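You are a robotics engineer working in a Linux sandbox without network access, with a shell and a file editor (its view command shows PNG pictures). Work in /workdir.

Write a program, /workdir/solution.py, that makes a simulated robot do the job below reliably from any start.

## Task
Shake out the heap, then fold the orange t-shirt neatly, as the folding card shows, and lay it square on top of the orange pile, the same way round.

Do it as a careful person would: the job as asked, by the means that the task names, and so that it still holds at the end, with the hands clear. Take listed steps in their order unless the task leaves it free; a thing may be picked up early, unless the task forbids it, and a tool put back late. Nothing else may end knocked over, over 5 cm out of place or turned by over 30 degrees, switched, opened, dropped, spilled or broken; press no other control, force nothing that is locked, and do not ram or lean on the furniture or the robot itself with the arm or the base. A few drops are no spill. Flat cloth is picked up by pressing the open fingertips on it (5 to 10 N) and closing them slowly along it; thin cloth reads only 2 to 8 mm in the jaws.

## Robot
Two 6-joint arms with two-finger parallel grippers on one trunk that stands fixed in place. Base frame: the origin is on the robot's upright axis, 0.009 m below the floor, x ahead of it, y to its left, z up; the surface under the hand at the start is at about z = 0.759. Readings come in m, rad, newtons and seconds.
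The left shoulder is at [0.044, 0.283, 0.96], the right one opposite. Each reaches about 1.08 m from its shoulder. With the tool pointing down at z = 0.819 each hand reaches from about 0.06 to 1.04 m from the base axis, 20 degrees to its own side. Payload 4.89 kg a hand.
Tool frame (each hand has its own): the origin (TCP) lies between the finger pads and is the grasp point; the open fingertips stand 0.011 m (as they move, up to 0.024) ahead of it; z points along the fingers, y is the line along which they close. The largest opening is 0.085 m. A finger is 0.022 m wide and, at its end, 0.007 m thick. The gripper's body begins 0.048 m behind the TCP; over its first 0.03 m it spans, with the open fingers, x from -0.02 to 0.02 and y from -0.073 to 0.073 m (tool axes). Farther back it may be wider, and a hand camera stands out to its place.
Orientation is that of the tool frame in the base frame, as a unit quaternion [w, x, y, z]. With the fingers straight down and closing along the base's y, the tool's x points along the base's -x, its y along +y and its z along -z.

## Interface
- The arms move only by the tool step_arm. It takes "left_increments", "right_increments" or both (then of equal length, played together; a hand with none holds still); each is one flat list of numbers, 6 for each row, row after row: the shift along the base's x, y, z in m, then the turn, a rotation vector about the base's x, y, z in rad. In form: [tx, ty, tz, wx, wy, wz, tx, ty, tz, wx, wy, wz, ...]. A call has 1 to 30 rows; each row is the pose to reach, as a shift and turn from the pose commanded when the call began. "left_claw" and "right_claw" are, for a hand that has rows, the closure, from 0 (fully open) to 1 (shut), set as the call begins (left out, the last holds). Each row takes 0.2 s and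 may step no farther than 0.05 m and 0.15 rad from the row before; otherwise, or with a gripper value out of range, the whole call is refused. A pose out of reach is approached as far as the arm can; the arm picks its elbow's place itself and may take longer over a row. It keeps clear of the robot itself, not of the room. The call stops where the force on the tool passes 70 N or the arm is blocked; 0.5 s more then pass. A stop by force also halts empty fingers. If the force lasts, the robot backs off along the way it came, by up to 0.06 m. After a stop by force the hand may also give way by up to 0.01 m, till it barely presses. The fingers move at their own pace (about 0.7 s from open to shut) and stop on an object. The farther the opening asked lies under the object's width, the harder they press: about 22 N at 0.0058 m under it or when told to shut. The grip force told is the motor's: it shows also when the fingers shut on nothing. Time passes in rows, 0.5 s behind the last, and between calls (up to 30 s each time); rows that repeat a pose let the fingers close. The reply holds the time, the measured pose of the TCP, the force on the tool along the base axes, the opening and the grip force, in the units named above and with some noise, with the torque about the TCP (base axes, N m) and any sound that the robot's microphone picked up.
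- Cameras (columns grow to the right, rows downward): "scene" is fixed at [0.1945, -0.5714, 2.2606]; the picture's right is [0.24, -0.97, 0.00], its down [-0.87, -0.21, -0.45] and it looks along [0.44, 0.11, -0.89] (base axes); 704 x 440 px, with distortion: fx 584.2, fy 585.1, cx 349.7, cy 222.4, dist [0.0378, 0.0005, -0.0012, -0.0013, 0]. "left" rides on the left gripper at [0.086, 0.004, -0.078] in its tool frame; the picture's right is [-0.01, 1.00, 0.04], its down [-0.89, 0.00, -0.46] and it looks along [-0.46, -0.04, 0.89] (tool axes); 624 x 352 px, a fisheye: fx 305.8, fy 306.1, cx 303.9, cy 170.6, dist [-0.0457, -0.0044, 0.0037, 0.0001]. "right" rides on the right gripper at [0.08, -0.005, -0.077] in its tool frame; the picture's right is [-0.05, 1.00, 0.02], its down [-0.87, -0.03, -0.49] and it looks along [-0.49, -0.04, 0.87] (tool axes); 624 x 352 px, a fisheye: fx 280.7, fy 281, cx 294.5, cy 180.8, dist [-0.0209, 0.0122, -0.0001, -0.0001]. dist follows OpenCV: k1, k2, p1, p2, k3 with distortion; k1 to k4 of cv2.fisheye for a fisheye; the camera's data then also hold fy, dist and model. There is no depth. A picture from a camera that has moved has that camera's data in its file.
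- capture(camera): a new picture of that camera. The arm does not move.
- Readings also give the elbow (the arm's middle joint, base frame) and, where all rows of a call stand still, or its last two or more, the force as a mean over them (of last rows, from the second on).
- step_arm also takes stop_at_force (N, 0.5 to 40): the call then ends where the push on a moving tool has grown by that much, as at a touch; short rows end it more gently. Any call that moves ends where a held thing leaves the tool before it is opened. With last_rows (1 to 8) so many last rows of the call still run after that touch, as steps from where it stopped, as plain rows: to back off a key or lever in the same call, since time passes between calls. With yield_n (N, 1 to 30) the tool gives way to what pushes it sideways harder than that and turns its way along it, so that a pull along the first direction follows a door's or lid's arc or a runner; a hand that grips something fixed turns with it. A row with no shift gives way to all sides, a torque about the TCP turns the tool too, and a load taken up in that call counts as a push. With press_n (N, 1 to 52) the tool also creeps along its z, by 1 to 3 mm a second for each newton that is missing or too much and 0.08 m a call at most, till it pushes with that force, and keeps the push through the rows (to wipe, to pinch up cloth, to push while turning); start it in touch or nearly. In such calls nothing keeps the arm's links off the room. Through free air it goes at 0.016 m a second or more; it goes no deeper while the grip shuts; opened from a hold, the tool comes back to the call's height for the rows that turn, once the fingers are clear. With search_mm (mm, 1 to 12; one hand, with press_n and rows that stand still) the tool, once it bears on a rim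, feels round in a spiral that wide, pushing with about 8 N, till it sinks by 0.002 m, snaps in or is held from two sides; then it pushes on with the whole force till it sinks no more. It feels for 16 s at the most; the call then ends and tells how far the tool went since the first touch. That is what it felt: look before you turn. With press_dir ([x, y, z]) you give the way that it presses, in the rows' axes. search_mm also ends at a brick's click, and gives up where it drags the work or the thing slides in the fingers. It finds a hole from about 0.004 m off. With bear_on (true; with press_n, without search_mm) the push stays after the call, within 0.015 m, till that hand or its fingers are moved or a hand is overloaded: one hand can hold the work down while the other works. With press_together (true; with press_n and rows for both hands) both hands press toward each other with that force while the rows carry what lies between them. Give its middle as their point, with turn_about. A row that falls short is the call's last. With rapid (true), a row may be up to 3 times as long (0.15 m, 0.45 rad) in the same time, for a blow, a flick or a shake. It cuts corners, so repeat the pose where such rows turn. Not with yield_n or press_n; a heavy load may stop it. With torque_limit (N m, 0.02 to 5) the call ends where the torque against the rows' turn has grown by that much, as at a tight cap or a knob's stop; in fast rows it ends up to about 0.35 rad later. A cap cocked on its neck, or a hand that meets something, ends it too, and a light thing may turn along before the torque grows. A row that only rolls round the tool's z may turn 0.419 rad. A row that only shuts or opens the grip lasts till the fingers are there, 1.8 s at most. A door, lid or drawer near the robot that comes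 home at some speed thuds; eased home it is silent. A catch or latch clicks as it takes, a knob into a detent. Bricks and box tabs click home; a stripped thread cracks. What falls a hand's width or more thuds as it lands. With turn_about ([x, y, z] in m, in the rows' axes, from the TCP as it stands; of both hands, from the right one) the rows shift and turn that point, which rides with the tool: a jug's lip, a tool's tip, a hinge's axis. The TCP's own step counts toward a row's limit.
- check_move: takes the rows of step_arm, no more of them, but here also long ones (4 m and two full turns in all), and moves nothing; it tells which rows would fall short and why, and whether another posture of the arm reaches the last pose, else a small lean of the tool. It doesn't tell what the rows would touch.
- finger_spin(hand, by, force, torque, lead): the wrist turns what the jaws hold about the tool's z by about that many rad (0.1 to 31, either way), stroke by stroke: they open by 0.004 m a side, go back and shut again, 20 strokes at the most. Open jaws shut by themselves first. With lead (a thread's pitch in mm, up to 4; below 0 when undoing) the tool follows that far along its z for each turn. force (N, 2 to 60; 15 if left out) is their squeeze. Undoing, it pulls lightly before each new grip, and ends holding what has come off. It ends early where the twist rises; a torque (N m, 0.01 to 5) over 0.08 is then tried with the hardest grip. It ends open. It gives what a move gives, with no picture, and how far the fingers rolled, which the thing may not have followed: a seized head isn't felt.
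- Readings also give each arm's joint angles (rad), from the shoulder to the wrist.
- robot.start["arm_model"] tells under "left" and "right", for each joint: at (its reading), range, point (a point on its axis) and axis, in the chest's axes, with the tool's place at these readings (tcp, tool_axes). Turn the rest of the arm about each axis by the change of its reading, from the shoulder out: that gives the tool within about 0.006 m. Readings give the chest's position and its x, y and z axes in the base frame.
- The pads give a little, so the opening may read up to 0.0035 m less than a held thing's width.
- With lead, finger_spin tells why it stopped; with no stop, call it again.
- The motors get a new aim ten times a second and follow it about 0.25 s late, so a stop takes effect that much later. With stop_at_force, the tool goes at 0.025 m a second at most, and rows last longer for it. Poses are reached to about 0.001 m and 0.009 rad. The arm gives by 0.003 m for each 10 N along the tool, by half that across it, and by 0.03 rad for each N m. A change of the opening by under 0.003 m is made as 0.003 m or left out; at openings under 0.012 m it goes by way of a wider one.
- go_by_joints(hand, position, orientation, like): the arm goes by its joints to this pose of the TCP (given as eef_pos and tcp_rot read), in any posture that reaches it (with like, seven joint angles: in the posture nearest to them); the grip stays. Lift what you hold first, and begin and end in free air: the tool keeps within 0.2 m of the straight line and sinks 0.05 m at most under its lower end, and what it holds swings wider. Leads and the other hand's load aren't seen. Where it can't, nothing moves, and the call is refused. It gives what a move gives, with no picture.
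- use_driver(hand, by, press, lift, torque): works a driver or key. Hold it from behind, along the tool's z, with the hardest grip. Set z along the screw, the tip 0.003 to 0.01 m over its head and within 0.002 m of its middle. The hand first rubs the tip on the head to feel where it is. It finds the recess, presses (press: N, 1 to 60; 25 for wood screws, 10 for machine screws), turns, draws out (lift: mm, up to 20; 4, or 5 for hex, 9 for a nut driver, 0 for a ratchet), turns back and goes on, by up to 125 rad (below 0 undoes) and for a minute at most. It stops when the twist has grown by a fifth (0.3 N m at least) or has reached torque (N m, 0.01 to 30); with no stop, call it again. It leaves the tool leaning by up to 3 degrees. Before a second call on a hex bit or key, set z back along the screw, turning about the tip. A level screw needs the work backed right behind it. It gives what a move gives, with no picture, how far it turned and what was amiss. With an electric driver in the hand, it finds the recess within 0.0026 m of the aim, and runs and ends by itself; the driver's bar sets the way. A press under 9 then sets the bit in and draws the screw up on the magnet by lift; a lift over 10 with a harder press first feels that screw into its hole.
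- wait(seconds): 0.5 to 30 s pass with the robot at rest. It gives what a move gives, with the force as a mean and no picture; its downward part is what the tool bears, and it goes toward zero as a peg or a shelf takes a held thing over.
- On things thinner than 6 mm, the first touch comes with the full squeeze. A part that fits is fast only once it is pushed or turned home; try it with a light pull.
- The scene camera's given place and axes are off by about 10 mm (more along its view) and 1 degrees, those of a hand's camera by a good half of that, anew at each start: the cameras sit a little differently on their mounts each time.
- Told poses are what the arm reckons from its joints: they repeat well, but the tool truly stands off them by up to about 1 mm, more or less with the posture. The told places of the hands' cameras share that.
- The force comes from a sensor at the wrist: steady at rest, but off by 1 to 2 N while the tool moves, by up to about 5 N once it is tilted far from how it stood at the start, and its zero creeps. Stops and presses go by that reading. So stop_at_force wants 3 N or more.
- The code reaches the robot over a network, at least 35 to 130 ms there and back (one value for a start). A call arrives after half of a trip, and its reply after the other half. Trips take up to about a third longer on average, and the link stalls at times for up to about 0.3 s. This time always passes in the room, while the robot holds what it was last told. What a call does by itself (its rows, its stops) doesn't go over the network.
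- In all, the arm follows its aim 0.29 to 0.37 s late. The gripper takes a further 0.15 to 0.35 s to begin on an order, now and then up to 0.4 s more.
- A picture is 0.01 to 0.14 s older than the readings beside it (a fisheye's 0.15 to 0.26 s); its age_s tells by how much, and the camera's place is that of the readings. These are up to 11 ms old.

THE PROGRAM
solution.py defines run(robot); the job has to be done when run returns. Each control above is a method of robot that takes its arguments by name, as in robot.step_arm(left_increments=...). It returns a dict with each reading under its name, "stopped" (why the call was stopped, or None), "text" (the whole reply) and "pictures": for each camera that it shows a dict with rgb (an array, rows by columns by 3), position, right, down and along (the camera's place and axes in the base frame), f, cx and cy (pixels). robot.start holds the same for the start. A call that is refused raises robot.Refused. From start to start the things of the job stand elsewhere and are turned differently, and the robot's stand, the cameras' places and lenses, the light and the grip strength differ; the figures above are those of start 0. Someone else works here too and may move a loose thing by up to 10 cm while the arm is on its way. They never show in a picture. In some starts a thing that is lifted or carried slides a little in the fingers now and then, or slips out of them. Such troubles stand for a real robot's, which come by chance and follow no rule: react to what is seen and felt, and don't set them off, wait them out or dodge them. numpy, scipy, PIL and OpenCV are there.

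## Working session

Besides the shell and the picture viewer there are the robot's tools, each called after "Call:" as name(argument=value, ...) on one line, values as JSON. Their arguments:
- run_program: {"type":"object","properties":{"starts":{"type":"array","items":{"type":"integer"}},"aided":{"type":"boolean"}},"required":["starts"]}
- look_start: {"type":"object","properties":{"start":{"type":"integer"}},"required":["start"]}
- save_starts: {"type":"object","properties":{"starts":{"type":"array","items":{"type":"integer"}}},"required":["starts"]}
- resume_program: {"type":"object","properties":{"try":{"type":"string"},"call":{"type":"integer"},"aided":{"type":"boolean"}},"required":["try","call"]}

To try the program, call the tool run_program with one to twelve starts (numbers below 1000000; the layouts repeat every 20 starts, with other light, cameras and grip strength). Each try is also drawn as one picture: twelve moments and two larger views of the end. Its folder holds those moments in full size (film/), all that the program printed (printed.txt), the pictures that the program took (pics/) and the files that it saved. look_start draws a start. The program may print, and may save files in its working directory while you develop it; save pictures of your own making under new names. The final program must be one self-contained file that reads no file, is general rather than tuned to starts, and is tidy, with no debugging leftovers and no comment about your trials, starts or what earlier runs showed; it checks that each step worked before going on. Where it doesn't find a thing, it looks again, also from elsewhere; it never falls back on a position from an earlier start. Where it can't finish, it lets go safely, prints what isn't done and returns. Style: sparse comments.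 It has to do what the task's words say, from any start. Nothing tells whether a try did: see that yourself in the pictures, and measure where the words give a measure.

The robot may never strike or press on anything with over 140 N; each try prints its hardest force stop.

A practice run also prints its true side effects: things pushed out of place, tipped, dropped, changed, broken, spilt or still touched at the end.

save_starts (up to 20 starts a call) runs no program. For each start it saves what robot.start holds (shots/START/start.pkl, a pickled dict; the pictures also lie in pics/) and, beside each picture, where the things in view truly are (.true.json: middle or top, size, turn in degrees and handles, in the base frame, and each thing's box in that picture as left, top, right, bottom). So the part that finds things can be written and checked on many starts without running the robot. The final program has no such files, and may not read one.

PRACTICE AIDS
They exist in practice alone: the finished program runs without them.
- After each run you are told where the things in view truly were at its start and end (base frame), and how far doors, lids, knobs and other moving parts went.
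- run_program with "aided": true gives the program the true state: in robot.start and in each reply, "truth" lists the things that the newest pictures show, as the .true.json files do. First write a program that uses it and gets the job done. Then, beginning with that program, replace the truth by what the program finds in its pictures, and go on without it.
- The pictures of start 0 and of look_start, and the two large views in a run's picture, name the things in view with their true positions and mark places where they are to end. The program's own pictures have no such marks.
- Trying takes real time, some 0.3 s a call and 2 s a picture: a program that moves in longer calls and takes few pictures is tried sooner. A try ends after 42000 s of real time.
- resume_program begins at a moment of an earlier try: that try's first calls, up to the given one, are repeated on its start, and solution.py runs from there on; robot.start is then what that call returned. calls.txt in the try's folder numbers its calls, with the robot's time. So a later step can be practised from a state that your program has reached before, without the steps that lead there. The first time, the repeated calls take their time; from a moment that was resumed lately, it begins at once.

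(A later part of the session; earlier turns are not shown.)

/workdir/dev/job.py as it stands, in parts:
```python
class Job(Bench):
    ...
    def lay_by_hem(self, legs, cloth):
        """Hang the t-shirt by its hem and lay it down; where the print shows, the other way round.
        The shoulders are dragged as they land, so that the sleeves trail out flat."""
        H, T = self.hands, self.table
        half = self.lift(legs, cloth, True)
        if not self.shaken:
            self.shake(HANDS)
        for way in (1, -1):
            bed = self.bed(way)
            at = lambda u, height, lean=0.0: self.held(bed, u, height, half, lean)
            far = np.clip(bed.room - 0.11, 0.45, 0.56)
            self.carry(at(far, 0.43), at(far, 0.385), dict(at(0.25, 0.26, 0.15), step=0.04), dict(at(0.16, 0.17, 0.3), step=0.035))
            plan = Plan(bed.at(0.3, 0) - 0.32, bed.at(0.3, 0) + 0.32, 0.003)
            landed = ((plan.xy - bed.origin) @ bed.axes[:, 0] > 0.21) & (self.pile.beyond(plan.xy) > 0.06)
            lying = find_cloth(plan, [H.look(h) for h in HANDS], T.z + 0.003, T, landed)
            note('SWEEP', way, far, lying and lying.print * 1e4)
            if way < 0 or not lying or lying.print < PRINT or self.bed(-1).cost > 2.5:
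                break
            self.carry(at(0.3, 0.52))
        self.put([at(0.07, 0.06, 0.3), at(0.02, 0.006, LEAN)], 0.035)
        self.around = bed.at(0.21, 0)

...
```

```bash
cd /workdir/dev; R=$(cd ../runs; ls -d 025*); python3 notes.py $R | sed -E 's/\([0-9.-]+\/[0-9.-]+\) spread/sp/g; s/ \[SWEEP 1 [.0-9]+ .0\]/S/g; s/the t-shirt //g; s/\[PUSH[^P]*\]\] //g'
```

```text
025_start100 real 2964 [FAULT slip ('shake_out','shake') 1 .3 ('left',)] v04:0.0299 sp 0.496(2.4/3.2) [SLIP 2 7] [TROUBLE slipped or the way was blocked ['shake_out','shake','carry']] v06:0.0561 sp 0.466(3.2/3.5) v08:0.1082p4108 sp 0.308(2.1/3.2)S v10:0.1483 [FIT .005 .439 .496] v11:0.1487 (3.2/2.8) v13:0.1099 (2.8/2.8) v15:0.0701 [STRIP [0.433 .161] .005 1.005] v17:0.0712 [STRIP [0.428 .164] .006 1.014] (3.5/3.2) [PACKET [0.206 .165] .006 1.007] [PACKET [0.208 .166] .004 .999] (7.7/6.6) [OVER [8. 2. 2. .] [0.216 .174] .006 print 1.056 [-1. -1.]] [VERDICT [-108,-78] [-104,83] [89,-91] [96,86] neck [102,-3] top 24 seen [-1,0]] [PUSH [0. 5.] .03 [0.212 .175]]

025_start102 real 2983 [FAULT slip ('lay_by_hem','lift','carry') 1 .6 ('right',)] v04:0.0291 sp 0.500(3.6/2.5) v06:0.1014p1228 (2.9/2.9) [SLIP 7 12] [TROUBLE slipped or the way was blocked ['lay_by_hem','lift','carry']] v08:0.0485 sp 0.447(2.2/2.9) v10:0.1107p4064 [FIT .019 .439 .378] sp 0.311(2.9/2.5)S v12:0.1417 [FIT .007 .445 .461] v13:0.1436 (3.2/3.2) v15:0.1028 (2.5/2.2) v17:0.0709 [STRIP [0.433 .163] .005 1.004] v19:0.0737 [STRIP [0.433 .17 ] .005 1.002] (2.5/2.5) [PACKET [0.215 .167] .005 .994] [PACKET [0.216 .169] .007 .996] (7.2/6.5) [OVER [ 8. 14.  7.  5.] [0.225 .178] .015 print 1.038 [-3. -2.]] [VERDICT [-105,-84] [-110,82] [83,-102] [85,100] neck [107,17] top 26 seen [-3,3]] [PUSH [-2.  4.] -0.01 [0.22  .179]]

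025_start104 real 4435 [FAULT slip ('fold_side','carry') 1 .45 ('right',)] v03:0.0323 sp 0.441(2.2/2.2) v05:0.0996p1160 sp 0.308(1.4/2.5)S v07:0.1429 [FIT .008 .437 .459] v08:0.143 (3.2/2.2) [SLIP 7 16] [TROUBLE slipped or the way was blocked ['fold','put','carry']] v10:0.0555 sp 0.436(3.6/2.9) v12:0.078 sp 0.378(2.9/2.2) v14:0.1423p4344 [FIT .008 .432 .483] sp 0.288(2.5/2.2) [SWEEP 1 .538 55.17] [SWEEP -1 .547 .0] v16:0.1391 [FIT .011 .437 .415] sp 0.310(2.2/2.2) [SWEEP 1 .538 58.32] [SWEEP -1 .547 .0] v18:0.1409 [FIT .010 .439 .415] sp 0.306(2.5/2.9) v20:0.1439p5332 [FIT .010 .438 .425] sp 0.309(3.2/2.5) [SWEEP 1 .538 52.02] [SWEEP -1 .547 .0] v22:0.1415 [FIT .010 .439 .416] v23:0.1412 (2.2/3.2) v25:0.1066 (2.9/2.9) v27:0.0716 [STRIP [0.429 .167] .008 1.002] v29:0.0727 [STRIP [0.425 .169] .010 1.012] (2.9/2.9) [PACKET [0.207 .174] .005 1.003] [PACKET [0.206 .172] .006 1.008] (6.5/6.5) [OVER [8. 7. . 7.] [0.221 .182] .007 print .944 [-1. -6.]] [VERDICT [-109,-83] [-108,82] [104,-69] [84,93] neck [96,-15] top 27 seen [-4,2]] [PUSH [-3.  1.] -0.05 [0.222 .18 ]]

025_start106 real 4048 [FAULT slip ('fold_side','carry') 2 .5 ('left',)] v03:0.029 sp 0.444(3.1/2.3) v05:0.0989p1152 sp 0.306(2.1/2.3)S v07:0.1477 [FIT .005 .441 .487] v08:0.1469 (3.9/2.3) v10:0.107 (2.1/2.9) [SLIP 10 20] [TROUBLE slipped or the way was blocked ['fold','put','carry']] v12:0.0599 sp 0.447(2.3/3.1) v14:0.1206 [FIT .017 .441 .398] sp 0.293(3.1/3.1) [SWEEP 1 .556 56.79] [SWEEP -1 .546 .0] v16:0.1381 [FIT .010 .437 .443] sp 0.293(2.3/3.6) [SWEEP 1 .556 57.6] [SWEEP -1 .546 5.22] v18:0.1411 [FIT .009 .439 .448] v19:0.1425 (2.3/3.6) v21:0.1056 (2.3/3.1) v23:0.0669 [STRIP [0.432 .153] .012 1.014] v25:0.0685 [STRIP [0.428 .162] .009 .988] (3.6/3.1) [PACKET [0.204 .165] .004 .999] [PACKET [0.205 .167] .007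 .995] (6.5/7.5) [OVER [8. 2. . 8.] [0.222 .175] .008 print .921 [-4. -6.]] [VERDICT [-110,-74] [-113,70] [111,-58] [83,94] neck [100,-5] top 27 seen [-5,1]] [PUSH [-1.  7.] -0.03 [0.223 .173]]

025_start107 real 5037 [FAULT slip ('fold_hem','carry') 1 .45 ('left',)] v04:0.0297 sp 0.495(2.0/2.9) v06:0.1016p1248 sp 0.307(2.0/2.9)S v08:0.1452 [FIT .005 .436 .488] v09:0.1455 (3.2/3.6) v11:0.106 (2.3/2.3) v13:0.0675 [STRIP [0.427 .156] .014 1.015] v15:0.0688 [STRIP [0.427 .159] .012 1.011] (2.3/1.6) [SLIP 11 26] [TROUBLE slipped or the way was blocked ['fold','put','carry']] v17:0.0491 sp 0.486(3.2/2.9) v19:0.112 [FIT .014 .393 .484] sp 0.232(4.0/2.3)S v21:0.0817 sp 0.285(2.9/3.6) v23:0.1192p3592 [FIT .015 .431 .407] sp 0.254(3.2/2.9)S v25:0.1219 [FIT .017 .432 .408] sp 0.498(2.9/2.3) v27:0.1142 [FIT .017 .336 .496] sp 0.308(3.6/2.9)S v29:0.1456 [FIT .006 .440 .474] v30:0.1452 (2.9/2.9) v32:0.1069 (4.3/2.0) v34:0.0699 [STRIP [0.434 .159] .008 1.011] v36:0.0717 [STRIP [0.432 .165] .007 1.006] (3.2/3.6) [PACKET [0.206 .169] .006 .999] [PACKET [0.208 .168] .006 .997] [strain 1.530] (6.5/5.9) [OVER [ 5. -1.  . 18.] [0.22  .181] .009 print .965 [-10.   8.]] [VERDICT [-108,-74] [-114,86] [84,-72] [77,101] neck [101,16] top 27 seen [-4,1]] [PUSH [-4.  6.] -0.03 [0.222 .173]]

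025_start109 real 6570 [FAULT slip ('stack','carry') 1 .35 ('right',)] v04:0.0296 sp 0.493(2.8/2.5) v06:0.1017p1712 sp 0.312(2.5/2.8)S v08:0.1473 [FIT .006 .438 .500] v09:0.1482 (1.9/2.5) v11:0.1078 (1.2/1.9) v13:0.0701 [STRIP [0.431 .162] .009 1.007] v15:0.0739 [STRIP [0.43  .171] .010 1.002] (1.5/1.9) [PACKET [0.207 .169] .005 .999] [PACKET [0.21  .172] .006 .996] (5.6/5.6) [SLIP 6 18] [TROUBLE slipped or the way was blocked ['again','stack','carry']] v24:0.0251p8 (3.1/-) v26:0.0299p2264 v35:0.0283p2020 sp 0.325(2.5/3.7) v37:0.0719p428 sp 0.372(2.8/2.8) v39:0.1329 [FIT .012 .414 .490] sp 0.307(1.9/2.8) [SWEEP 1 .56 46.800] [SWEEP -1 .534 .0] v41:0.1349 [FIT .010 .427 .377] sp 0.314(1.9/2.5) [SWEEP 1 .56 46.71] [SWEEP -1 .534 .0] v43:0.1363 [FIT .010 .431 .380] sp 0.310(2.8/2.8) v45:0.1374p5100 [FIT .009 .435 .418] sp 0.303(3.1/3.1) [SWEEP 1 .56 49.050] [SWEEP -1 .534 .0] v47:0.134 [FIT .010 .430 .375] sp 0.307(2.8/2.8) [SWEEP 1 .56 47.879] [SWEEP -1 .534 .09] v49:0.1358 [FIT .010 .433 .379] (2.5/-) v51:0.0534 sp 0.508(2.5/3.1) v53:0.0956p2088 [FIT .019 .318 .493] sp 0.383(1.5/1.9) v55:0.1271 [FIT .013 .405 .430] sp 0.305(2.5/2.8)S v57:0.1377 [FIT .010 .435 .398] sp 0.306(3.1/3.1)S v59:0.1369 [FIT .010 .433 .389] sp 0.375(1.9/2.8) v61:0.1498p4452 [FIT .006 .435 .499] sp 0.312(2.5/1.9)S [TROUBLE does not lie flat ['work','fold_up','spread_out']] v63:0.1508 [FIT .006 .437 .500] sp 0.301(3.1/2.8)S v65:0.1416 [FIT .010 .437 .401] sp 0.311(2.8/2.5)S v67:0.1409 [FIT .010 .433 .400] sp 0.381(1.9/2.8) v69:0.1316p3152 [FIT .011 .370 .498]

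025_start110 real 5693 [FAULT slip ('stack','carry') 1 .8 ('left','right')] v04:0.0293 sp 0.500(2.0/3.2) v06:0.102p2216 sp 0.306(2.3/2.9)S v08:0.1472 [FIT .005 .437 .493] v09:0.1464 (2.3/2.9) v11:0.1064 (2.0/2.3) v13:0.0696 [STRIP [0.43 .16] .007 1.011] v15:0.071 [STRIP [0.428 .163] .009 1.017] (2.3/2.9) [PACKET [0.209 .164] .005 .999] [PACKET [0.21  .165] .004 .996] (7.2/6.4) [SLIP 13 17] [TROUBLE slipped or the way was blocked ['again','stack','carry']] v24:0.0167p888 (-/0.0) F1/12 (-/0.0) F1/11 (-/0.0) [MISSED] (-/0.0) (-/0.0) F1/13 (-/0.0) [MISSED] [HOVER v27_hover 4.2] (-/0.0) (-/0.0) (-/0.0) [TROUBLE the fingers got no hold of the cloth ['again','take_one','pinch']] v28:0.0105p576 (-/3.2) v30:0.0223p1396 v36:0.0223p2184 sp 0.197(3.2/3.2) v38:0.0557p1932 sp 0.390(2.9/3.2) v40:0.1128p2064 [FIT .016 .395 .418] sp 0.303(2.0/2.3)S v42:0.1373 [FIT .009 .431 .426] sp 0.303(2.9/2.3)S v44:0.1366 [FIT .011 .436 .390] sp 0.385(2.0/2.3) v46:0.1313p4060 [FIT .011 .399 .441] sp 0.310(3.6/2.3)S v48:0.1385 [FIT .010 .438 .405] sp 0.313(3.2/3.2)S v50:0.1404 [FIT .009 .436 .418] v51:0.1407 (2.9/3.6) v53:0.1047 (3.2/2.3) v55:0.0696 [STRIP [0.43  .159] .010 1.018] v57:0.0714 [STRIP [0.427 .164] .012 1.017] (4.0/2.9) [PACKET [0.209 .172] .005 .988] [PACKET [0.209 .17 ] .006 .996] (7.2/6.0) [OVER [ 7.  6.  1. -0.] [0.222 .176] .006 print .996 [-2. -2.]] [VERDICT [-110,-82] [-111,74] [91,-94] [89,76] neck [101,1] top 31 seen [-3,0]] [PUSH [-3.  3.] -0.03 [0.222 .171]]

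025_start111 real 5508 [FAULT fail check_stack 0 0 ()] v03:0.0291 sp 0.434(2.3/2.9) v05:0.099p1420 sp 0.318(2.3/2.9) [SWEEP 1 .56 .09] v07:0.1496 [FIT .006 .440 .496] v08:0.1506 (2.9/3.1) v10:0.1078 (2.3/2.3) v12:0.0692 [STRIP [0.433 .158] .007 1.009] v14:0.0732 [STRIP [0.432 .169] .010 1.006] (1.6/2.9) [PACKET [0.21 .17] .005 1.001] [PACKET [0.209 .17 ] .004 1.002] [strain 2.075] (7.5/6.5) [TROUBLE injected ['work','once']] (3.1/-) v26:0.0238p1160 (2.3/-) v28:0.0255p2164 v34:0.026p2100 sp 0.329(3.9/2.3) v36:0.0806p2028 sp 0.370(2.3/2.9) v38:0.1456 [FIT .009 .431 .502] sp 0.273(1.6/2.1)S v40:0.1452 [FIT .009 .437 .454] sp 0.301(2.9/3.6)S v42:0.1443 [FIT .010 .439 .422] sp 0.380(1.3/2.9) v44:0.1505p4212 [FIT .006 .436 .497] sp 0.308(2.9/3.1)S v46:0.154 [FIT .007 .438 .501] v47:0.1543 (3.1/3.1) v49:0.1098 (2.1/3.1) v51:0.0693 [STRIP [0.434 .156] .008 1.021] v53:0.0712 [STRIP [0.428 .163] .009 1.020] (3.1/3.6) [PACKET [0.212 .163] .004 1.002] [PACKET [0.216 .166] .003 .998] [strain 2.540] (7.5/6.0) [OVER [3. 3. 7. 8.] [0.221 .174] .011 print 1.016 [2. 4.]] [VERDICT [-100,-78] [-104,80] [102,-73] [95,95] neck [104,17] top 24 seen [-4,1]] [PUSH [-0.  9.] -0.01 [0.221 .171]]

025_start113 real 6089 [FAULT line  0 0 ()] v04:0.0317 (1.5/-) v06:0.0438 (3.2/-) v08:0.0497 sp 0.507(2.8/3.2) v10:0.1021 [FIT .016 .347 .475] sp 0.325(1.5/2.8) v12:0.1268p5916 [FIT .016 .435 .445] sp 0.208(1.5/2.0)S v14:0.1252 [FIT .015 .432 .470] v15:0.1253 (2.4/2.0) v17:0.0886 (1.5/3.2) v19:0.0613 [STRIP [0.445 .136] .014 1.012] [TROUBLE the sides are not folded in squarely ['again','crease','see_strip']] v20:0.0617 sp 0.491(2.0/2.0) v22:0.0341p140 (3.2/-) v24:0.066 sp 0.460(4.1/3.2) v26:0.0828p3960 sp 0.257(3.2/2.4) v28:0.0959 sp 0.322(2.0/1.5) v30:0.0917 sp 0.299(2.4/3.2)S v32:0.0952 sp 0.311(2.8/4.1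) [SWEEP 1 .551 .09] v34:0.0947 (2.8/-) v36:0.0556 sp 0.449(2.8/2.0) v38:0.0587 sp 0.377(2.8/2.4) v40:0.1097p5376 sp 0.294(3.6/2.0) v42:0.1374 [FIT .011 .437 .482] sp 0.300(3.2/1.5) [SWEEP 1 .551 37.17] [SWEEP -1 .542 .0] v44:0.1303 [FIT .011 .424 .416] v45:0.1299 (4.1/3.2) v47:0.0995 (2.4/2.4) v49:0.0609 [STRIP [0.413 .147] .015 1.001] v51:0.0645 [STRIP [0.415 .158] .008 .981] (2.0/2.4) [PACKET [0.213 .157] .005 .961] [PACKET [0.214 .158] .005 .952] (6.9/6.9) [OVER [11.  1. 14.  1.] [0.24  .171] .008 print .956 [20.  5.]] [VERDICT [-111,-72] [-111,78] [113,-75] [84,80] neck [118,-18] top 34 seen [-3,2]] [PUSH [-5.  3.] -0.03 [0.239 .167]]

025_start114 real 3715 [FAULT line  2 0 ()] v04:0.0292 (-/3.6) v06:0.0719p4188 sp 0.280(1.5/2.9) v08:0.1165 sp 0.307(3.2/3.2)S v10:0.1155 [FIT .019 .339 .458] sp 0.309(3.2/4.0)S v12:0.1178 [FIT .017 .344 .464] sp 0.362(2.1/2.1) v14:0.1457p4184 [FIT .006 .439 .472] sp 0.303(2.1/1.5)S v16:0.1507 [FIT .006 .440 .492] v17:0.1511 (2.5/3.2) v19:0.1118 (2.5/2.9) v21:0.0723 [STRIP [0.434 .164] .007 1.013] v23:0.0748 [STRIP [0.432 .172] .006 1.007] (2.5/2.5) [PACKET [0.211 .169] .004 1.007] [PACKET [0.209 .171] .006 1.011] (6.1/5.5) [OVER [ 9. 13. -3.  .] [0.221 .182] .007 print .972 [-12.  -6.]] [VERDICT [-115,-84] [-110,82] [82,-102] [84,88] neck [99,-5] top 26 seen [-2,-1]] [PUSH [-4.  1.] -0.05 [0.223 .177]]

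025_start115 real 3950 [FAULT drop  0 0 ()] v04:0.032 [strain 2.992] [HOVER v05_hover 4.3] v06:0.0309 (5.1/-) v08:0.0265p724 (2.7/-) v10:0.0683 sp 0.493(3.5/3.5) v12:0.104 [FIT .017 .345 .489] sp 0.350(3.5/2.7) v14:0.1356p4216 [FIT .009 .408 .477] sp 0.298(3.5/2.7)S v16:0.1389 [FIT .008 .432 .431] sp 0.306(2.7/3.2) [SWEEP 1 .534 .269] v18:0.1356 [FIT .010 .430 .384] sp 0.370(4.1/3.2) v20:0.1388p4120 [FIT .010 .427 .437] sp 0.306(2.4/2.7) [SWEEP 1 .534 .269] v22:0.1414 [FIT .008 .435 .438] v23:0.1418 (3.5/3.5) v25:0.0995 (3.5/2.7) v27:0.0693 [STRIP [0.428 .161] .008 1.008] v29:0.0715 [STRIP [0.424 .165] .012 1.022] (1.6/2.7) [PACKET [0.21 .17] .007 1.006] [PACKET [0.211 .172] .009 1.001] (7.3/8.1) [OVER [ 6.  2. 12.  7.] [0.228 .174] .009 print .945 [10.  1.]] [VERDICT [-113,-82] [-106,81] [101,-88] [105,87] neck [108,9] top 27 seen [-4,1]] [PUSH [-3.  4.] -0.03 [0.227 .174]]

025_start116 real 4683 [FAULT fail see_packet 0 0 ()] v04:0.0328 [strain 3.533] [HOVER v05_hover 6.6] v06:0.0305 sp 0.456(2.1/2.3) v08:0.0981p1480 sp 0.312(1.7/2.3)S v10:0.1507 [FIT .007 .443 .497] v11:0.1504 (3.2/2.1) v13:0.1069 (2.1/2.1) v15:0.0696 [STRIP [0.432 .161] .005 .998] v17:0.0733 [STRIP [0.432 .168] .008 1.006] (1.7/2.7) [TROUBLE injected ['again','stack','once']] v19:0.0361 sp 0.241(2.7/2.3) v21:0.0786 sp 0.376(2.3/1.7) v23:0.1348p5412 [FIT .011 .408 .486] sp 0.302(2.7/2.7)S v25:0.142 [FIT .010 .447 .452] sp 0.303(3.2/2.3)S v27:0.1399 [FIT .010 .442 .421] sp 0.415(3.6/2.7) v29:0.1467p4380 [FIT .008 .440 .474] sp 0.307(2.7/2.1)S v31:0.1489 [FIT .009 .443 .471] v32:0.1505 (2.3/2.3) v34:0.1067 (2.3/2.1) v36:0.0734 [STRIP [0.438 .165] .009 1.015] v38:0.0758 [STRIP [0.435 .172] .010 1.014] (2.1/1.7) [PACKET [0.212 .173] .005 .994] [PACKET [0.213 .175] .005 .985] (6.1/5.7) [OVER [12.  .  2.  8.]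 [0.224 .178] .007 print .992 [-2.  2.]] [VERDICT [-109,-77] [-116,81] [91,-82] [88,95] neck [99,18] top 27 seen [-2,2]] [PUSH [-4.  2.] -0.05 [0.225 .175]]
```

```bash
cd /workdir/dev && ls -la && cat b.sh && wc -l cam.py mot.py see.py pile.py shape.py reach.py dbg.py work.py job.py && cat dbg.py
```

```text
total 404
drwxr-xr-x 2 agent agent  4096 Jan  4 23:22 .
drwxr-xr-x 8 agent agent  4096 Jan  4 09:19 ..
-rw-r--r-- 1 agent agent   107 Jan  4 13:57 b.sh
-rw-r--r-- 1 agent agent  1735 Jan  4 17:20 cam.py
-rw-r--r-- 1 agent agent  3837 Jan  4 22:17 dbg.py
-rw-r--r-- 1 agent agent   949 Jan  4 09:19 e1.py
-rw-r--r-- 1 agent agent  2698 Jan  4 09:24 e2.py
-rw-r--r-- 1 agent agent  2797 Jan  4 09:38 e3.py
-rw-r--r-- 1 agent agent 10294 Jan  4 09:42 e4.py
-rw-r--r-- 1 agent agent   298 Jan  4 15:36 ed.py
-rw-r--r-- 1 agent agent   138 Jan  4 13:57 ex.sh
-rw-r--r-- 1 agent agent   219 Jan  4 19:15 f.sh
-rw-r--r-- 1 agent agent  4898 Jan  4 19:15 fake.py
-rw-r--r-- 1 agent agent  2171 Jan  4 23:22 fault.py
-rw-r--r-- 1 agent agent  1998 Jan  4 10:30 feas.py
-rw-r--r-- 1 agent agent 17204 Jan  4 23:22 job.py
-rw-r--r-- 1 agent agent 18876 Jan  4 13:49 job_old.py
-rw-r--r-- 1 agent agent  1802 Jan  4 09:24 kin.py
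-rw-r--r-- 1 agent agent   214 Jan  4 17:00 last.sh
-rw-r--r-- 1 agent agent 11899 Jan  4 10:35 layouts.pkl
-rw-r--r-- 1 agent agent 44666 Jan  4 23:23 lib.py
-rwxr-xr-x 1 agent agent    99 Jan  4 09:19 mk.sh
-rw-r--r-- 1 agent agent   427 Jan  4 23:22 mkfault.py
-rw-r--r-- 1 agent agent    77 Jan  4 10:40 mklib.sh
-rw-r--r-- 1 agent agent   626 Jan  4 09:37 mont.py
-rw-r--r-- 1 agent agent 10582 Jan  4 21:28 mot.py
-rw-r--r-- 1 agent agent  1425 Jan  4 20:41 notes.py
-rw-r--r-- 1 agent agent  2111 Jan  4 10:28 pile.py
-rw-r--r-- 1 agent agent  1658 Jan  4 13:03 piles.pkl
-rw-r--r-- 1 agent agent  1763 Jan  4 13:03 piles.py
-rw-r--r-- 1 agent agent 10880 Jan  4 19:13 reach.py
-rw-r--r-- 1 agent agent  2169 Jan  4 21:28 res.py
-rw-r--r-- 1 agent agent  7540 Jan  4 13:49 see.py
-rw-r--r-- 1 agent agent 11818 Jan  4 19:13 shape.py
-rw-r--r-- 1 agent agent  1332 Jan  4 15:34 show.py
-rw-r--r-- 1 agent agent  1888 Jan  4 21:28 st3d.py
-rw-r--r-- 1 agent agent   882 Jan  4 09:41 t1.py
-rw-r--r-- 1 agent agent   929 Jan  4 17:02 t10.py
-rw-r--r-- 1 agent agent   798 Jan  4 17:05 t11.py
-rw-r--r-- 1 agent agent  1536 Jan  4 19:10 t12.py
-rw-r--r-- 1 agent agent   950 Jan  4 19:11 t13.py
-rw-r--r-- 1 agent agent  1179 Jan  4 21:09 t14.py
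-rw-r--r-- 1 agent agent   425 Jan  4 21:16 t15.py
-rw-r--r-- 1 agent agent   976 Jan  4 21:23 t16.py
-rw-r--r-- 1 agent agent   925 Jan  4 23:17 t17.py
-rw-r--r-- 1 agent agent   669 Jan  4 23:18 t18.py
-rw-r--r-- 1 agent agent   758 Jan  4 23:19 t19.py
-rw-r--r-- 1 agent agent   869 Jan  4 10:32 t2.py
-rw-r--r-- 1 agent agent   946 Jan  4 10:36 t3.py
-rw-r--r-- 1 agent agent  1439 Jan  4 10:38 t4.py
-rw-r--r-- 1 agent agent  1464 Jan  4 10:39 t5.py
-rw-r--r-- 1 agent agent  1175 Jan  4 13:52 t6.py
-rw-r--r-- 1 agent agent   972 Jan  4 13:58 t7.py
-rw-r--r-- 1 agent agent   650 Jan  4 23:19 t8.py
-rw-r--r-- 1 agent agent   866 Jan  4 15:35 t9.py
-rw-r--r-- 1 agent agent  1990 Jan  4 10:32 util.py
-rw-r--r-- 1 agent agent   933 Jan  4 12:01 views.py
-rw-r--r-- 1 agent agent 14946 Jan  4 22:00 work.py
-rw-r--r-- 1 agent agent  2711 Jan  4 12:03 x1.py
-rw-r--r-- 1 agent agent  3805 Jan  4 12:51 x2.py
-rw-r--r-- 1 agent agent  1758 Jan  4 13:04 x3.py
-rw-r--r-- 1 agent agent  2471 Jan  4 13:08 x4.py
-rw-r--r-- 1 agent agent   696 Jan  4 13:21 x5.py
-rw-r--r-- 1 agent agent  1072 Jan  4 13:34 x6.py
-rw-r--r-- 1 agent agent  6036 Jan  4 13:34 xc.py
-rw-r--r-- 1 agent agent   152 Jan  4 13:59 y1.py
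-rw-r--r-- 1 agent agent   558 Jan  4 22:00 y2.py
cd /workdir/dev; ./mk.sh cam.py mot.py see.py pile.py shape.py reach.py dbg.py work.py job.py; sh mklib.sh
   44 cam.py
  249 mot.py
  171 see.py
   44 pile.py
  246 shape.py
  196 reach.py
   62 dbg.py
  253 work.py
  350 job.py
 1615 total


import time, pickle, traceback
np.set_printoptions(precision=3, suppress=True, linewidth=200)
T0 = time.time()
D = dict(n=0, truth=None, pile=None)
def note(*a):
    with open('notes.txt', 'a') as f:
        print(*a, file=f)
def truth(A, name='orange t-shirt'):
    for t in (A.now.get('truth') or []):
        if t['name'] == name:
            return t
def say(A, s):
    t = truth(A)
    extra = [l[:150] for l in A.now['text'].split('\n') if not l.startswith(('time_s', 'left_', 'right_', 'chest', 'head', 'left joints', 'right joints'))]
    note('==', s, 'real', round(time.time() - T0), 'sim', A.now['time_s'], *[x for h in HANDS for x in (h[0].upper(), A.pose(h)[0] + TIP * A.pose(h)[1][:, 2], A.width(h), A.force(h))], extra or '')
    if t and 'own_corners' in t:
        note('     own', np.array(t['own_corners']).tolist(), 'neck', t['neck'], 'open', t['lies_open'], 'top', t['top_z'])
def tag(name):
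    D['n'] += 1
    return f"v{D['n']:02d}_{name}"
def slim(pics):
    return [{k: v for k, v in p.items() if k != 'usable'} for p in pics]
def keep(J, name, pics, z, cloth, **more):
    t = tag(name)
    say(J.hands, f'view {t} area {cloth and round(cloth.area, 4)} print {cloth and round(cloth.print * 1e6)}')
    pickle.dump(dict(pics=slim(pics), z=z, truth=truth(J.hands), all=J.hands.now.get('truth'), at=dict(J.hands.at), **more, **(dict(c=(cloth.edge.min(0) + cloth.edge.max(0)) / 2, lines=[cloth.edge]) if cloth else {})), open(t + '.pkl', 'wb'))
def snap(J, name, cams=HANDS):
    t = tag(name)
    for c in cams:
        cv2.imwrite(f'{t}_{c}.jpg', np.asarray(J.hands.robot.capture(camera=c)['pictures'][c]['rgb'], np.uint8)[..., ::-1])
def overtime(J):
    if J.hands.now['time_s'] > 1100:
        raise RuntimeError('overtime')
def verdict(J, angle=None):
    ts = J.hands.now.get('truth') or []
    if angle is not None: note('PUSH', np.round(1000 * (J.pile.middle - J.home.middle)), round(wrap(angle - J.home.angle), 2), J.pile.size)
    t, P = truth(J.hands), [p for p in ts if p['name'].startswith('folded') and 'corners' in p]
    if t and P:
        p = max(P, key=lambda p: p['top_z']); c = np.array(p['centre'])[:2]
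        own = lambda q: np.round(1000 * (np.array(q)[..., :2] - c) @ turn2(J.pile.angle if angle is None else angle)).astype(int).tolist()
        q = sorted(own(t['corners']), key=lambda q: (q[0] > 0, q[1]))
        if angle is None: note('VERDICT', *q, 'neck', own(t['neck']), 'top', round(1000 * (t['top_z'] - p['top_z'])), 'seen', own(J.pile.middle))
def final(J):
    H = J.hands; pics = []; middle = (J.home or J.pile).middle; z = J.table.z + J.top + 0.02
    for d in np.array(((-0.06, 0), (0, -0.07), (0.06, 0), (0, 0.07))):
        pics.append(J.look_from(moved(H.facing("right", np.r_[middle, z], 0.3, 0, [-0.25, 0] - 3 * d), d)))
    keep(J, 'placed', pics, z, None)
    J.travel({"right": H.facing("right", np.r_[middle, z - 0.02], 0.3, -1.5, (0, -0.7))})
    snap(J, 'side', ('right',))
def hovered(J, pics, plan, w, was, bare):
    t = tag('hover'); note('HOVER', t, round(bare.sum() * plan.res**2 * 1e4, 1))
    img = np.dstack([np.where(np.isfinite(w), np.clip(w * 400, 0, 255), 60)] * 3).astype(np.uint8); img[was & ~morph(was, cv2.MORPH_ERODE, 1)] = (0, 255, 0); img[bare] = (0, 0, 255)
    cv2.imwrite(t + '.jpg', np.hstack([cv2.resize(img, (352, 352))] + [np.asarray(p['rgb'], np.uint8)[..., ::-1] for p in pics]))
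def stereo(J, name, middle, height, far=0.3):
    H = J.hands; pics = []; z = J.table.z + height
    for d in np.array(((-0.06, 0), (0, -0.07), (0.06, 0), (0, 0.07))):
        pics.append(J.look_from(moved(H.facing("right", np.r_[middle, z], far, 0, [-0.25, 0] - 3 * d), d)))
    keep(J, name, pics, z, None, mid=middle)
    t = truth(H)
    if t: note('HIGH', name, round(1000 * (t['top_z'] - J.table.z)), round(1000 * (t['centre'][2] - J.table.z)))
```

```bash
cd /workdir/dev && cat job.py
```

```text
class Job(Bench):
    def __init__(self, robot):
        super().__init__(robot)
        self.beds, self.shaken, self.stacked = {}, False, False

    def bed(self, way=1):
        if way not in self.beds:
            self.beds[way] = choose_bed(self.reach, way, self.pile)
            note('BED', way, self.beds[way].cost, self.beds[way].origin, heading(self.beds[way].axes[:, 0]))
        return self.beds[way]

    def held(self, bed, u, height, half, lean=0.0):
        """Both hands over the bed, with the yaws that are nearest to those they have."""
        legs = dict(zip(HANDS, bed.held(u, height, half, lean)))
        for h, s in legs.items():
            s[3] += np.pi * np.round((self.hands.at[h][3] - s[3]) / np.pi)
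        return legs

    def shake(self, hands):
        H = self.hands
        low, high = H.shifted(hands, (0, 0, -0.1)), H.shifted(hands, (0, 0, 0))
        self.carry(*[low, high] * 3, high, rapid=True)
        self.shaken = True

    def plan_lift(self, cloth, a, b, edge):
        """Legs from a pinch at two places to the hands hanging over the bed: (strain, legs)."""
        R, bed = self.reach, self.bed()
        inward = left_of(unit(b - a))
        inward = inward * np.sign((cloth.middle - a) @ inward + 1e-9)
        grips = [R.grip(cloth.edge_spot(p, inward) if edge else cloth.spot(p, inward, PINCH / 2), 0, inward) for p in (a, b)]
        options = []
        for left, right in (grips, grips[::-1]):
            turn = wrap(heading(bed.axes[:, 1]) - heading(left - right))
            ends = [np.r_[s[:3], left[3] + turn, 0, 0] for s in bed.held(0.25, 0.5, 0.14)]
            strain, legs = R.together([left, ends[0]], [right, ends[1]])
            options.append((strain + 0.1 * abs(turn), legs))
        return min(options, key=lambda o: o[0])

    def plan_turn(self, cloth):
        """The best lift by two neighbouring corners of the outline, as far apart as the hem's."""
        tips, options = cloth.tips(), []
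        for a, b in zip(tips, np.roll(tips, 1, 0)):
            strain, legs = self.plan_lift(cloth, a, b, True)
            options.append((strain + 8 * abs(np.linalg.norm(a - b) - 0.31) - self.table.own(a + b)[0], strain, legs))
        return min(options, key=lambda o: o[0])[1:]

    def lift(self, legs, cloth, edge):
        """Pinch with both hands, lift, and spread them until the cloth is taut; gives half their distance."""
        H, bed = self.hands, self.bed()
        self.pinch(legs[0], cloth, PINCH, edge, 0.003 if edge else 0.006)
        across = legs[0]["left"][:2] - legs[0]["right"][:2]
        slack = np.clip(np.linalg.norm(across) / 2 - 0.1, 0, 0.015)
        half = max(0.1, np.linalg.norm(across) / 2 - slack)
        self.carry({h: moved(legs[0][h], -SIDE[h] * slack * unit(across), 0.15) for h in HANDS},
                   {h: np.r_[s[:3], legs[1][h][3], 0, 0] for h, s in zip(HANDS, bed.held(0.25, 0.52, half))})
        self.around = bed.at(0.2, 0)
        H.move(self.held(bed, 0.25, 0.52, 0.26), stop_at_force=3)
        half = np.linalg.norm(H.at["left"][:2] - H.at["right"][:2]) / 2 - 0.006
        say(H, 'spread %.3f' % (2 * half))
        self.carry(self.held(bed, 0.25, 0.52, half))
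        return half

    def shake_out(self, legs, cloth, edge):
        bed, half = self.bed(), self.lift(legs, cloth, edge)
        self.shake(HANDS)
        drop = 0.33 if half > 0.19 else 0.4
        self.put([self.held(bed, drop + 0.06, drop + 0.02, half), self.held(bed, 0.08, 0.06, half), self.held(bed, 0.02, 0.008, half, LEAN)], 0.047)

    def lay_in_line(self, h):
        """Shake the cloth in one hand and lay it down in a line across the bed."""
        bed = self.bed()
        at = lambda v, height: {h: state(bed.at(0.17, SIDE[h] * v), self.table.z + height, -SIDE[h] * 0.1)}
        self.carry({h: moved(self.hands.at[h], z=max(0, self.table.z + 0.4 - self.hands.at[h][2]))})
        self.travel({**self.park, **at(-0.1, 0.55)})
        self.around = bed.at(0.17, 0)
        self.shake([h])
        self.put([at(-0.22, 0.45), at(0.16, 0.06), at(0.2, 0.012)], 0.047)

    def take_one(self, cloth, places, floor):
        """Pinch with one hand at the outermost of the places that it reaches well; gives the hand."""
        R, options = self.reach, []
        for tip, h in product(places, HANDS):
            closing = left_of(toward(heading(tip - cloth.middle)))
            strain, way = R.alone(h, [R.grip(cloth.spot(tip, closing, PINCH / 2), floor, closing)])
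            options.append((strain - 20 * np.linalg.norm(tip - cloth.middle), h, way[0]))
        _, h, grip = min(options, key=lambda o: o[0])
        self.pinch({h: grip}, cloth, PINCH, thick=0.008)
        return h

    def lay_by_hem(self, legs, cloth):
        """Hang the t-shirt by its hem and lay it down; where the print shows, the other way round.
        The shoulders are dragged as they land, so that the sleeves trail out flat."""
        H, T = self.hands, self.table
        half = self.lift(legs, cloth, True)
        if not self.shaken:
            self.shake(HANDS)
        for way in (1, -1):
            bed = self.bed(way)
            at = lambda u, height, lean=0.0: self.held(bed, u, height, half, lean)
            far = np.clip(bed.room - 0.11, 0.45, 0.56)
            self.carry(at(far, 0.43), at(far, 0.385), dict(at(0.25, 0.26, 0.15), step=0.04), dict(at(0.16, 0.17, 0.3), step=0.035))
            plan = Plan(bed.at(0.3, 0) - 0.32, bed.at(0.3, 0) + 0.32, 0.003)
            landed = ((plan.xy - bed.origin) @ bed.axes[:, 0] > 0.21) & (self.pile.beyond(plan.xy) > 0.06)
            lying = find_cloth(plan, [H.look(h) for h in HANDS], T.z + 0.003, T, landed)
            note('SWEEP', way, far, lying and lying.print * 1e4)
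            if way < 0 or not lying or lying.print < PRINT or self.bed(-1).cost > 2.5:
                break
            self.carry(at(0.3, 0.52))
        self.put([at(0.07, 0.06, 0.3), at(0.02, 0.006, LEAN)], 0.035)
        self.around = bed.at(0.21, 0)

    def ready(self, cloth, fit, slack):
        """Whether the t-shirt lies flat and face down on a bed, short of its full size by the slack at most."""
        bedded = any(np.linalg.norm(fit.at(0, 0) - bed.origin) < 0.08 and fit.axes[:, 0] @ bed.axes[:, 0] > 0.95 for bed in self.beds.values())
        spread = fit.length() > 0.435 - slack / 2 and fit.span("sleeve") > 0.48 - slack
        return self.shaken and bedded and spread and fit.whole() and cloth.print < PRINT

    def spread_out(self):
        """Work on the heap until the t-shirt is ready to be folded."""
        lifts, lays, slid, slack = 0, 0, False, 0.0
        for _ in range(14):
            cloth = self.view()
            fit = Fit(cloth)
            note('FIT', fit.miss, fit.length(), fit.span("sleeve"))
            overtime(self)
            if self.ready(cloth, fit, slack):
                return fit
            try:
                hem = [fit.point("hem", side) for side in (1, -1)] if fit.whole() else cloth.hem(2 * CUT["hem"][1])
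                face_up = lays and cloth.print > PRINT
                strain, legs = self.plan_lift(cloth, *hem, True) if hem and lays < 2 and not face_up else (np.inf, None)
                if strain < 2.5:
                    self.lay_by_hem(legs, cloth)
                    lays, slack = lays + 1, min(0.07, slack + 0.024)
                    continue
                strain, legs = self.plan_turn(cloth) if lifts or lays else self.plan_lift(cloth, *cloth.ends(), False)
                note('strain', strain)
                if strain > 1.2 and cloth.area < 0.045 and not slid:
                    heap = Box(cloth, 0)
                    self.slide(heap, heap.placed(self.bed().at(0.32, 0), heap.angle), 0.03)
                    self.around, slid = self.bed().at(0.32, 0), True
                elif strain < 2.5 and not face_up and (lifts == 0 or (cloth.area > 0.05 and lifts < 3)):
                    self.shake_out(legs, cloth, lifts + lays > 0)
                    lifts, lays = lifts + 1, 0
                else:
                    self.lay_in_line(self.take_one(cloth, cloth.tips(), 0))
                    lifts, lays = 0, 0
            except Missed:
                continue
        raise Trouble("the t-shirt does not lie flat")

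    def fold(self, cloth, grips, line, floor, thick):
        R = self.reach
        strain, legs = R.share(*(R.flip(cloth.edge_spot(p, inward), inward, line, floor, LEAN) for p, inward in grips))
        note('strain', strain)
        if strain > 8:
            raise Trouble("the t-shirt lies out of reach")
        self.pinch(legs[0], cloth, PINCH, True, thick)
        self.put(legs[1:], 0.02)

    def fold_side(self, fit, side):
        cloth, half = self.view(), self.home.width / 2
        v = fit.model[:, 1]
        miss = fit.follow(cloth, v > (0.02 - half if side > 0 else -1))
        note('follow', miss)
        a, b = fit.at(0.02, side * (half - 0.013)), fit.at(0.4, side * (half - 0.004))
        along = unit(b - a)
        inward = -side * left_of(along)
        if miss > 0.01 or (side > 0 and ((cloth.edge - a) @ inward).max() > 2 * half + 0.035):
            raise Trouble("the first side is not folded in")
        grips = [(fit.point("hem", side), inward), (fit.point("sleeve", side), turn2(side * 0.5) @ inward)]
        self.fold(cloth, grips, (a, along), 0.013 if side > 0 else 0.01, 0.003)

    def see_strip(self, angle):
        strip = Box(self.view(), angle)
        note('STRIP', strip.size, strip.excess, strip.fill)
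        if abs(strip.width + 0.01 - self.home.width) > 0.024 or strip.excess > 0.025 or strip.length < 1.92 * self.home.length:
            raise Trouble("the sides are not folded in squarely")
        return strip

    def crease(self, angle):
        """Pat both side folds flat, so that they hold while the t-shirt is turned over."""
        strip = self.see_strip(angle)
        along, across = ((strip.cloth.edge - strip.at(0, 0)) @ strip.axes).T
        rim = lambda u, side: side * ((side * across[np.abs(along - u) < 0.02]).max() - 0.005)
        self.pat(strip, [(u, rim(u, side)) for side in (1, -1) for u in (0.056, 0.085, 0.12, 0.25, 0.295, 0.34)[::side]], 0.001)

    def fold_hem(self, angle):
        strip = self.see_strip(angle)
        grips = [(strip.at(0, s * 0.05), strip.axes[:, 0]) for s in (1, -1)]
        self.fold(strip.cloth, grips, (strip.at(strip.length - self.home.length + 0.002, 0), strip.axes[:, 1]), 0.02, 0.005)
        return self.home.placed(strip.at(strip.length - self.home.length / 2, 0), strip.angle)

    def neat(self, box):
        return np.abs(box.size - self.home.size).max() < 0.024 and box.excess < 0.016 and box.fill > 0.92

    def see_packet(self):
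        self.packet = self.measure(self.packet, 0.003, 0.02, self.pile)
        self.around = self.packet.middle
        note('PACKET', self.packet.size, self.packet.excess, self.packet.fill)
        if not self.neat(self.packet):
            raise Trouble("the t-shirt is not folded neatly")

    def see_pile(self):
        self.pile = self.measure(self.pile, 0.015, self.top, self.packet)

    def stack(self):
        """Bring the packet and the pile within reach of both hands, and turn the packet over onto the pile."""
        R = self.reach
        self.see_packet()
        self.see_pile()
        station = choose_station(R, self.home, self.top)
        berth = choose_berth(R, self.packet, self.pile, station, self.top)
        note('PLAN', station.middle, station.angle, berth.middle, berth.angle)
        if not self.packet.near(berth, 0.04):
            self.slide(self.packet, berth, 0.02)
            self.packet = berth
        if not self.pile.near(station, 0.03):
            self.slide(self.pile, station, self.top)
            self.pile = station
            self.beds.clear()
        self.see_packet()
        self.see_pile()
        goal = self.packet.placed(self.pile.at(0.003 + self.packet.length / 2, 0), self.pile.angle)
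        strain, legs = R.turn_over(self.packet, 0, goal, self.top)
        note('strain', strain)
        if strain > 6:
            raise Missed("both hands cannot reach the packet and the pile")
        self.pinch(legs[0], self.packet.cloth, 0.04, thick=0.001)
        self.carry(*(dict(leg, step=0.04) for leg in legs[1:4]))
        say(self.hands, 'hang')
        self.put(legs[4:], 0.03)
        self.stacked = True
        with suppress(Missed):
            self.pat(self.pile, [(u, side * 0.055) for side in (1, -1) for u in (0.07, 0.125)[::side]], self.top + 0.008)

    def check_stack(self):
        """See that the t-shirt lies square on the pile, with its print showing as the pile's did."""
        pile = self.pile
        box = self.measure(pile, 0.015, self.top + 0.022)
        reach = lambda cloth: (cloth.core @ np.c_[-pile.axes, pile.axes]).max(0)
        over = reach(box.cloth) - reach(pile.cloth)
        note('OVER', np.round(1000 * over), box.size, box.excess, 'print', box.face.print / pile.face.print, np.round(1000 * (box.face.mark() - pile.face.mark()) @ pile.axes))
        verdict(self)
        if over.max() > 0.021 or box.face.print < 0.6 * pile.face.print or np.linalg.norm(box.face.mark() - pile.face.mark()) > 0.035:
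            raise Trouble("the t-shirt does not lie square on the pile")
        self.pile = box

    def push_home(self, other=None):
        """Push the pile back to its place in stages, never from the side of its neighbours."""
        for _ in range(6):
            way = self.home.middle - self.pile.middle
            if self.pile.near(self.home, 0.025) or unit(way) @ self.table.axes[:, 1] > 0.5:
                break
            goal = self.pile.on_arc(self.home, 1 if np.linalg.norm(way) < 0.27 else 0.55)
            try:
                self.push(self.pile, goal)
            except Missed:
                goal = self.pile
            self.pile = self.measure(goal, 0.015, self.top + 0.022 * self.stacked, other)
            self.beds.clear()
            verdict(self, self.pile.angle)

    def fold_up(self):
        fit = self.spread_out()
        for side in (-1, 1):
            again(self.fold_side, fit, side)
        again(self.crease, heading(fit.axes[:, 0]))
        self.packet = again(self.fold_hem, heading(fit.axes[:, 0]))

    def set_aside(self, h):
        """Lift the t-shirt in one hand and lower it in a heap, well away from the pile."""
        T = self.table
        spots = T.base(list(product((0.3, 0.2, 0.4, 0.5), (-0.2, -0.35))))
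        self.around = max(spots, key=lambda p: min(0.22, self.pile.beyond(p)))
        s = self.hands.at[h]
        self.carry({h: moved(s, z=T.z + 0.56 - s[2])})
        self.travel({**self.park, h: state(self.around, T.z + 0.56, s[3])})
        self.let_go()

    def recover(self):
        """Free the hands, and get the t-shirt off the pile and the pile home for a new beginning."""
        H, self.shaken = self.hands, False
        holding = [h for h in HANDS if EMPTY < H.width(h) < 0.016]
        away = not self.pile.near(self.home, 0.06)
        if len(holding) == 1:
            (self.set_aside if away else self.lay_in_line)(holding[0])
        else:
            self.let_go()
        if self.stacked:
            cloth = self.measure(self.pile, 0.015, self.top).cloth
            self.set_aside(again(self.take_one, cloth, [self.pile.at(0.6 * self.home.length, 0)], self.top + 0.01))
            self.stacked = False
        if away:
            cloth = self.view()
            beyond = self.pile.beyond(cloth.edge)
            if beyond.min() < 0.04:
                self.set_aside(again(self.take_one, cloth, [cloth.edge[beyond.argmax()]], 0))
                cloth = self.view()
            self.packet = Box(cloth, 0)
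            self.see_pile()
            self.push_home(self.packet)

    def work(self):
        self.survey()
        fault = None
        for _ in range(5):
            try:
                if fault:
                    self.recover()
                self.fold_up()
                again(self.stack)
                self.check_stack()
                fault = None
                break
            except Trouble as trouble:
                note('TROUBLE', trouble, [f.name for f in traceback.extract_tb(trouble.__traceback__)][-3:])
                fault = trouble
        if not self.stacked:
            self.recover()
        self.push_home()
        if fault or not self.pile.near(self.home, 0.05) or (self.pile.size - self.home.size).max() > 0.035:
            raise fault or Trouble("the pile does not stand square in its place")


def again(step, *args):
    for _ in range(2):
        try:
            return step(*args)
        except Missed:
            note('MISSED')
            continue
    return step(*args)


def run(robot):
    job = Job(robot)
    try:
        job.work()
        final(job)
        print("Done: the t-shirt lies folded on the orange pile.")
    except (Trouble, robot.Refused) as trouble:
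        note(traceback.format_exc())
        print(f"Not done: {trouble}." + ("" if job.stacked else " The t-shirt is not on the pile."))
        with suppress(robot.Refused):
            job.let_go()
    with suppress(Trouble, robot.Refused):
        job.travel(job.park)
```

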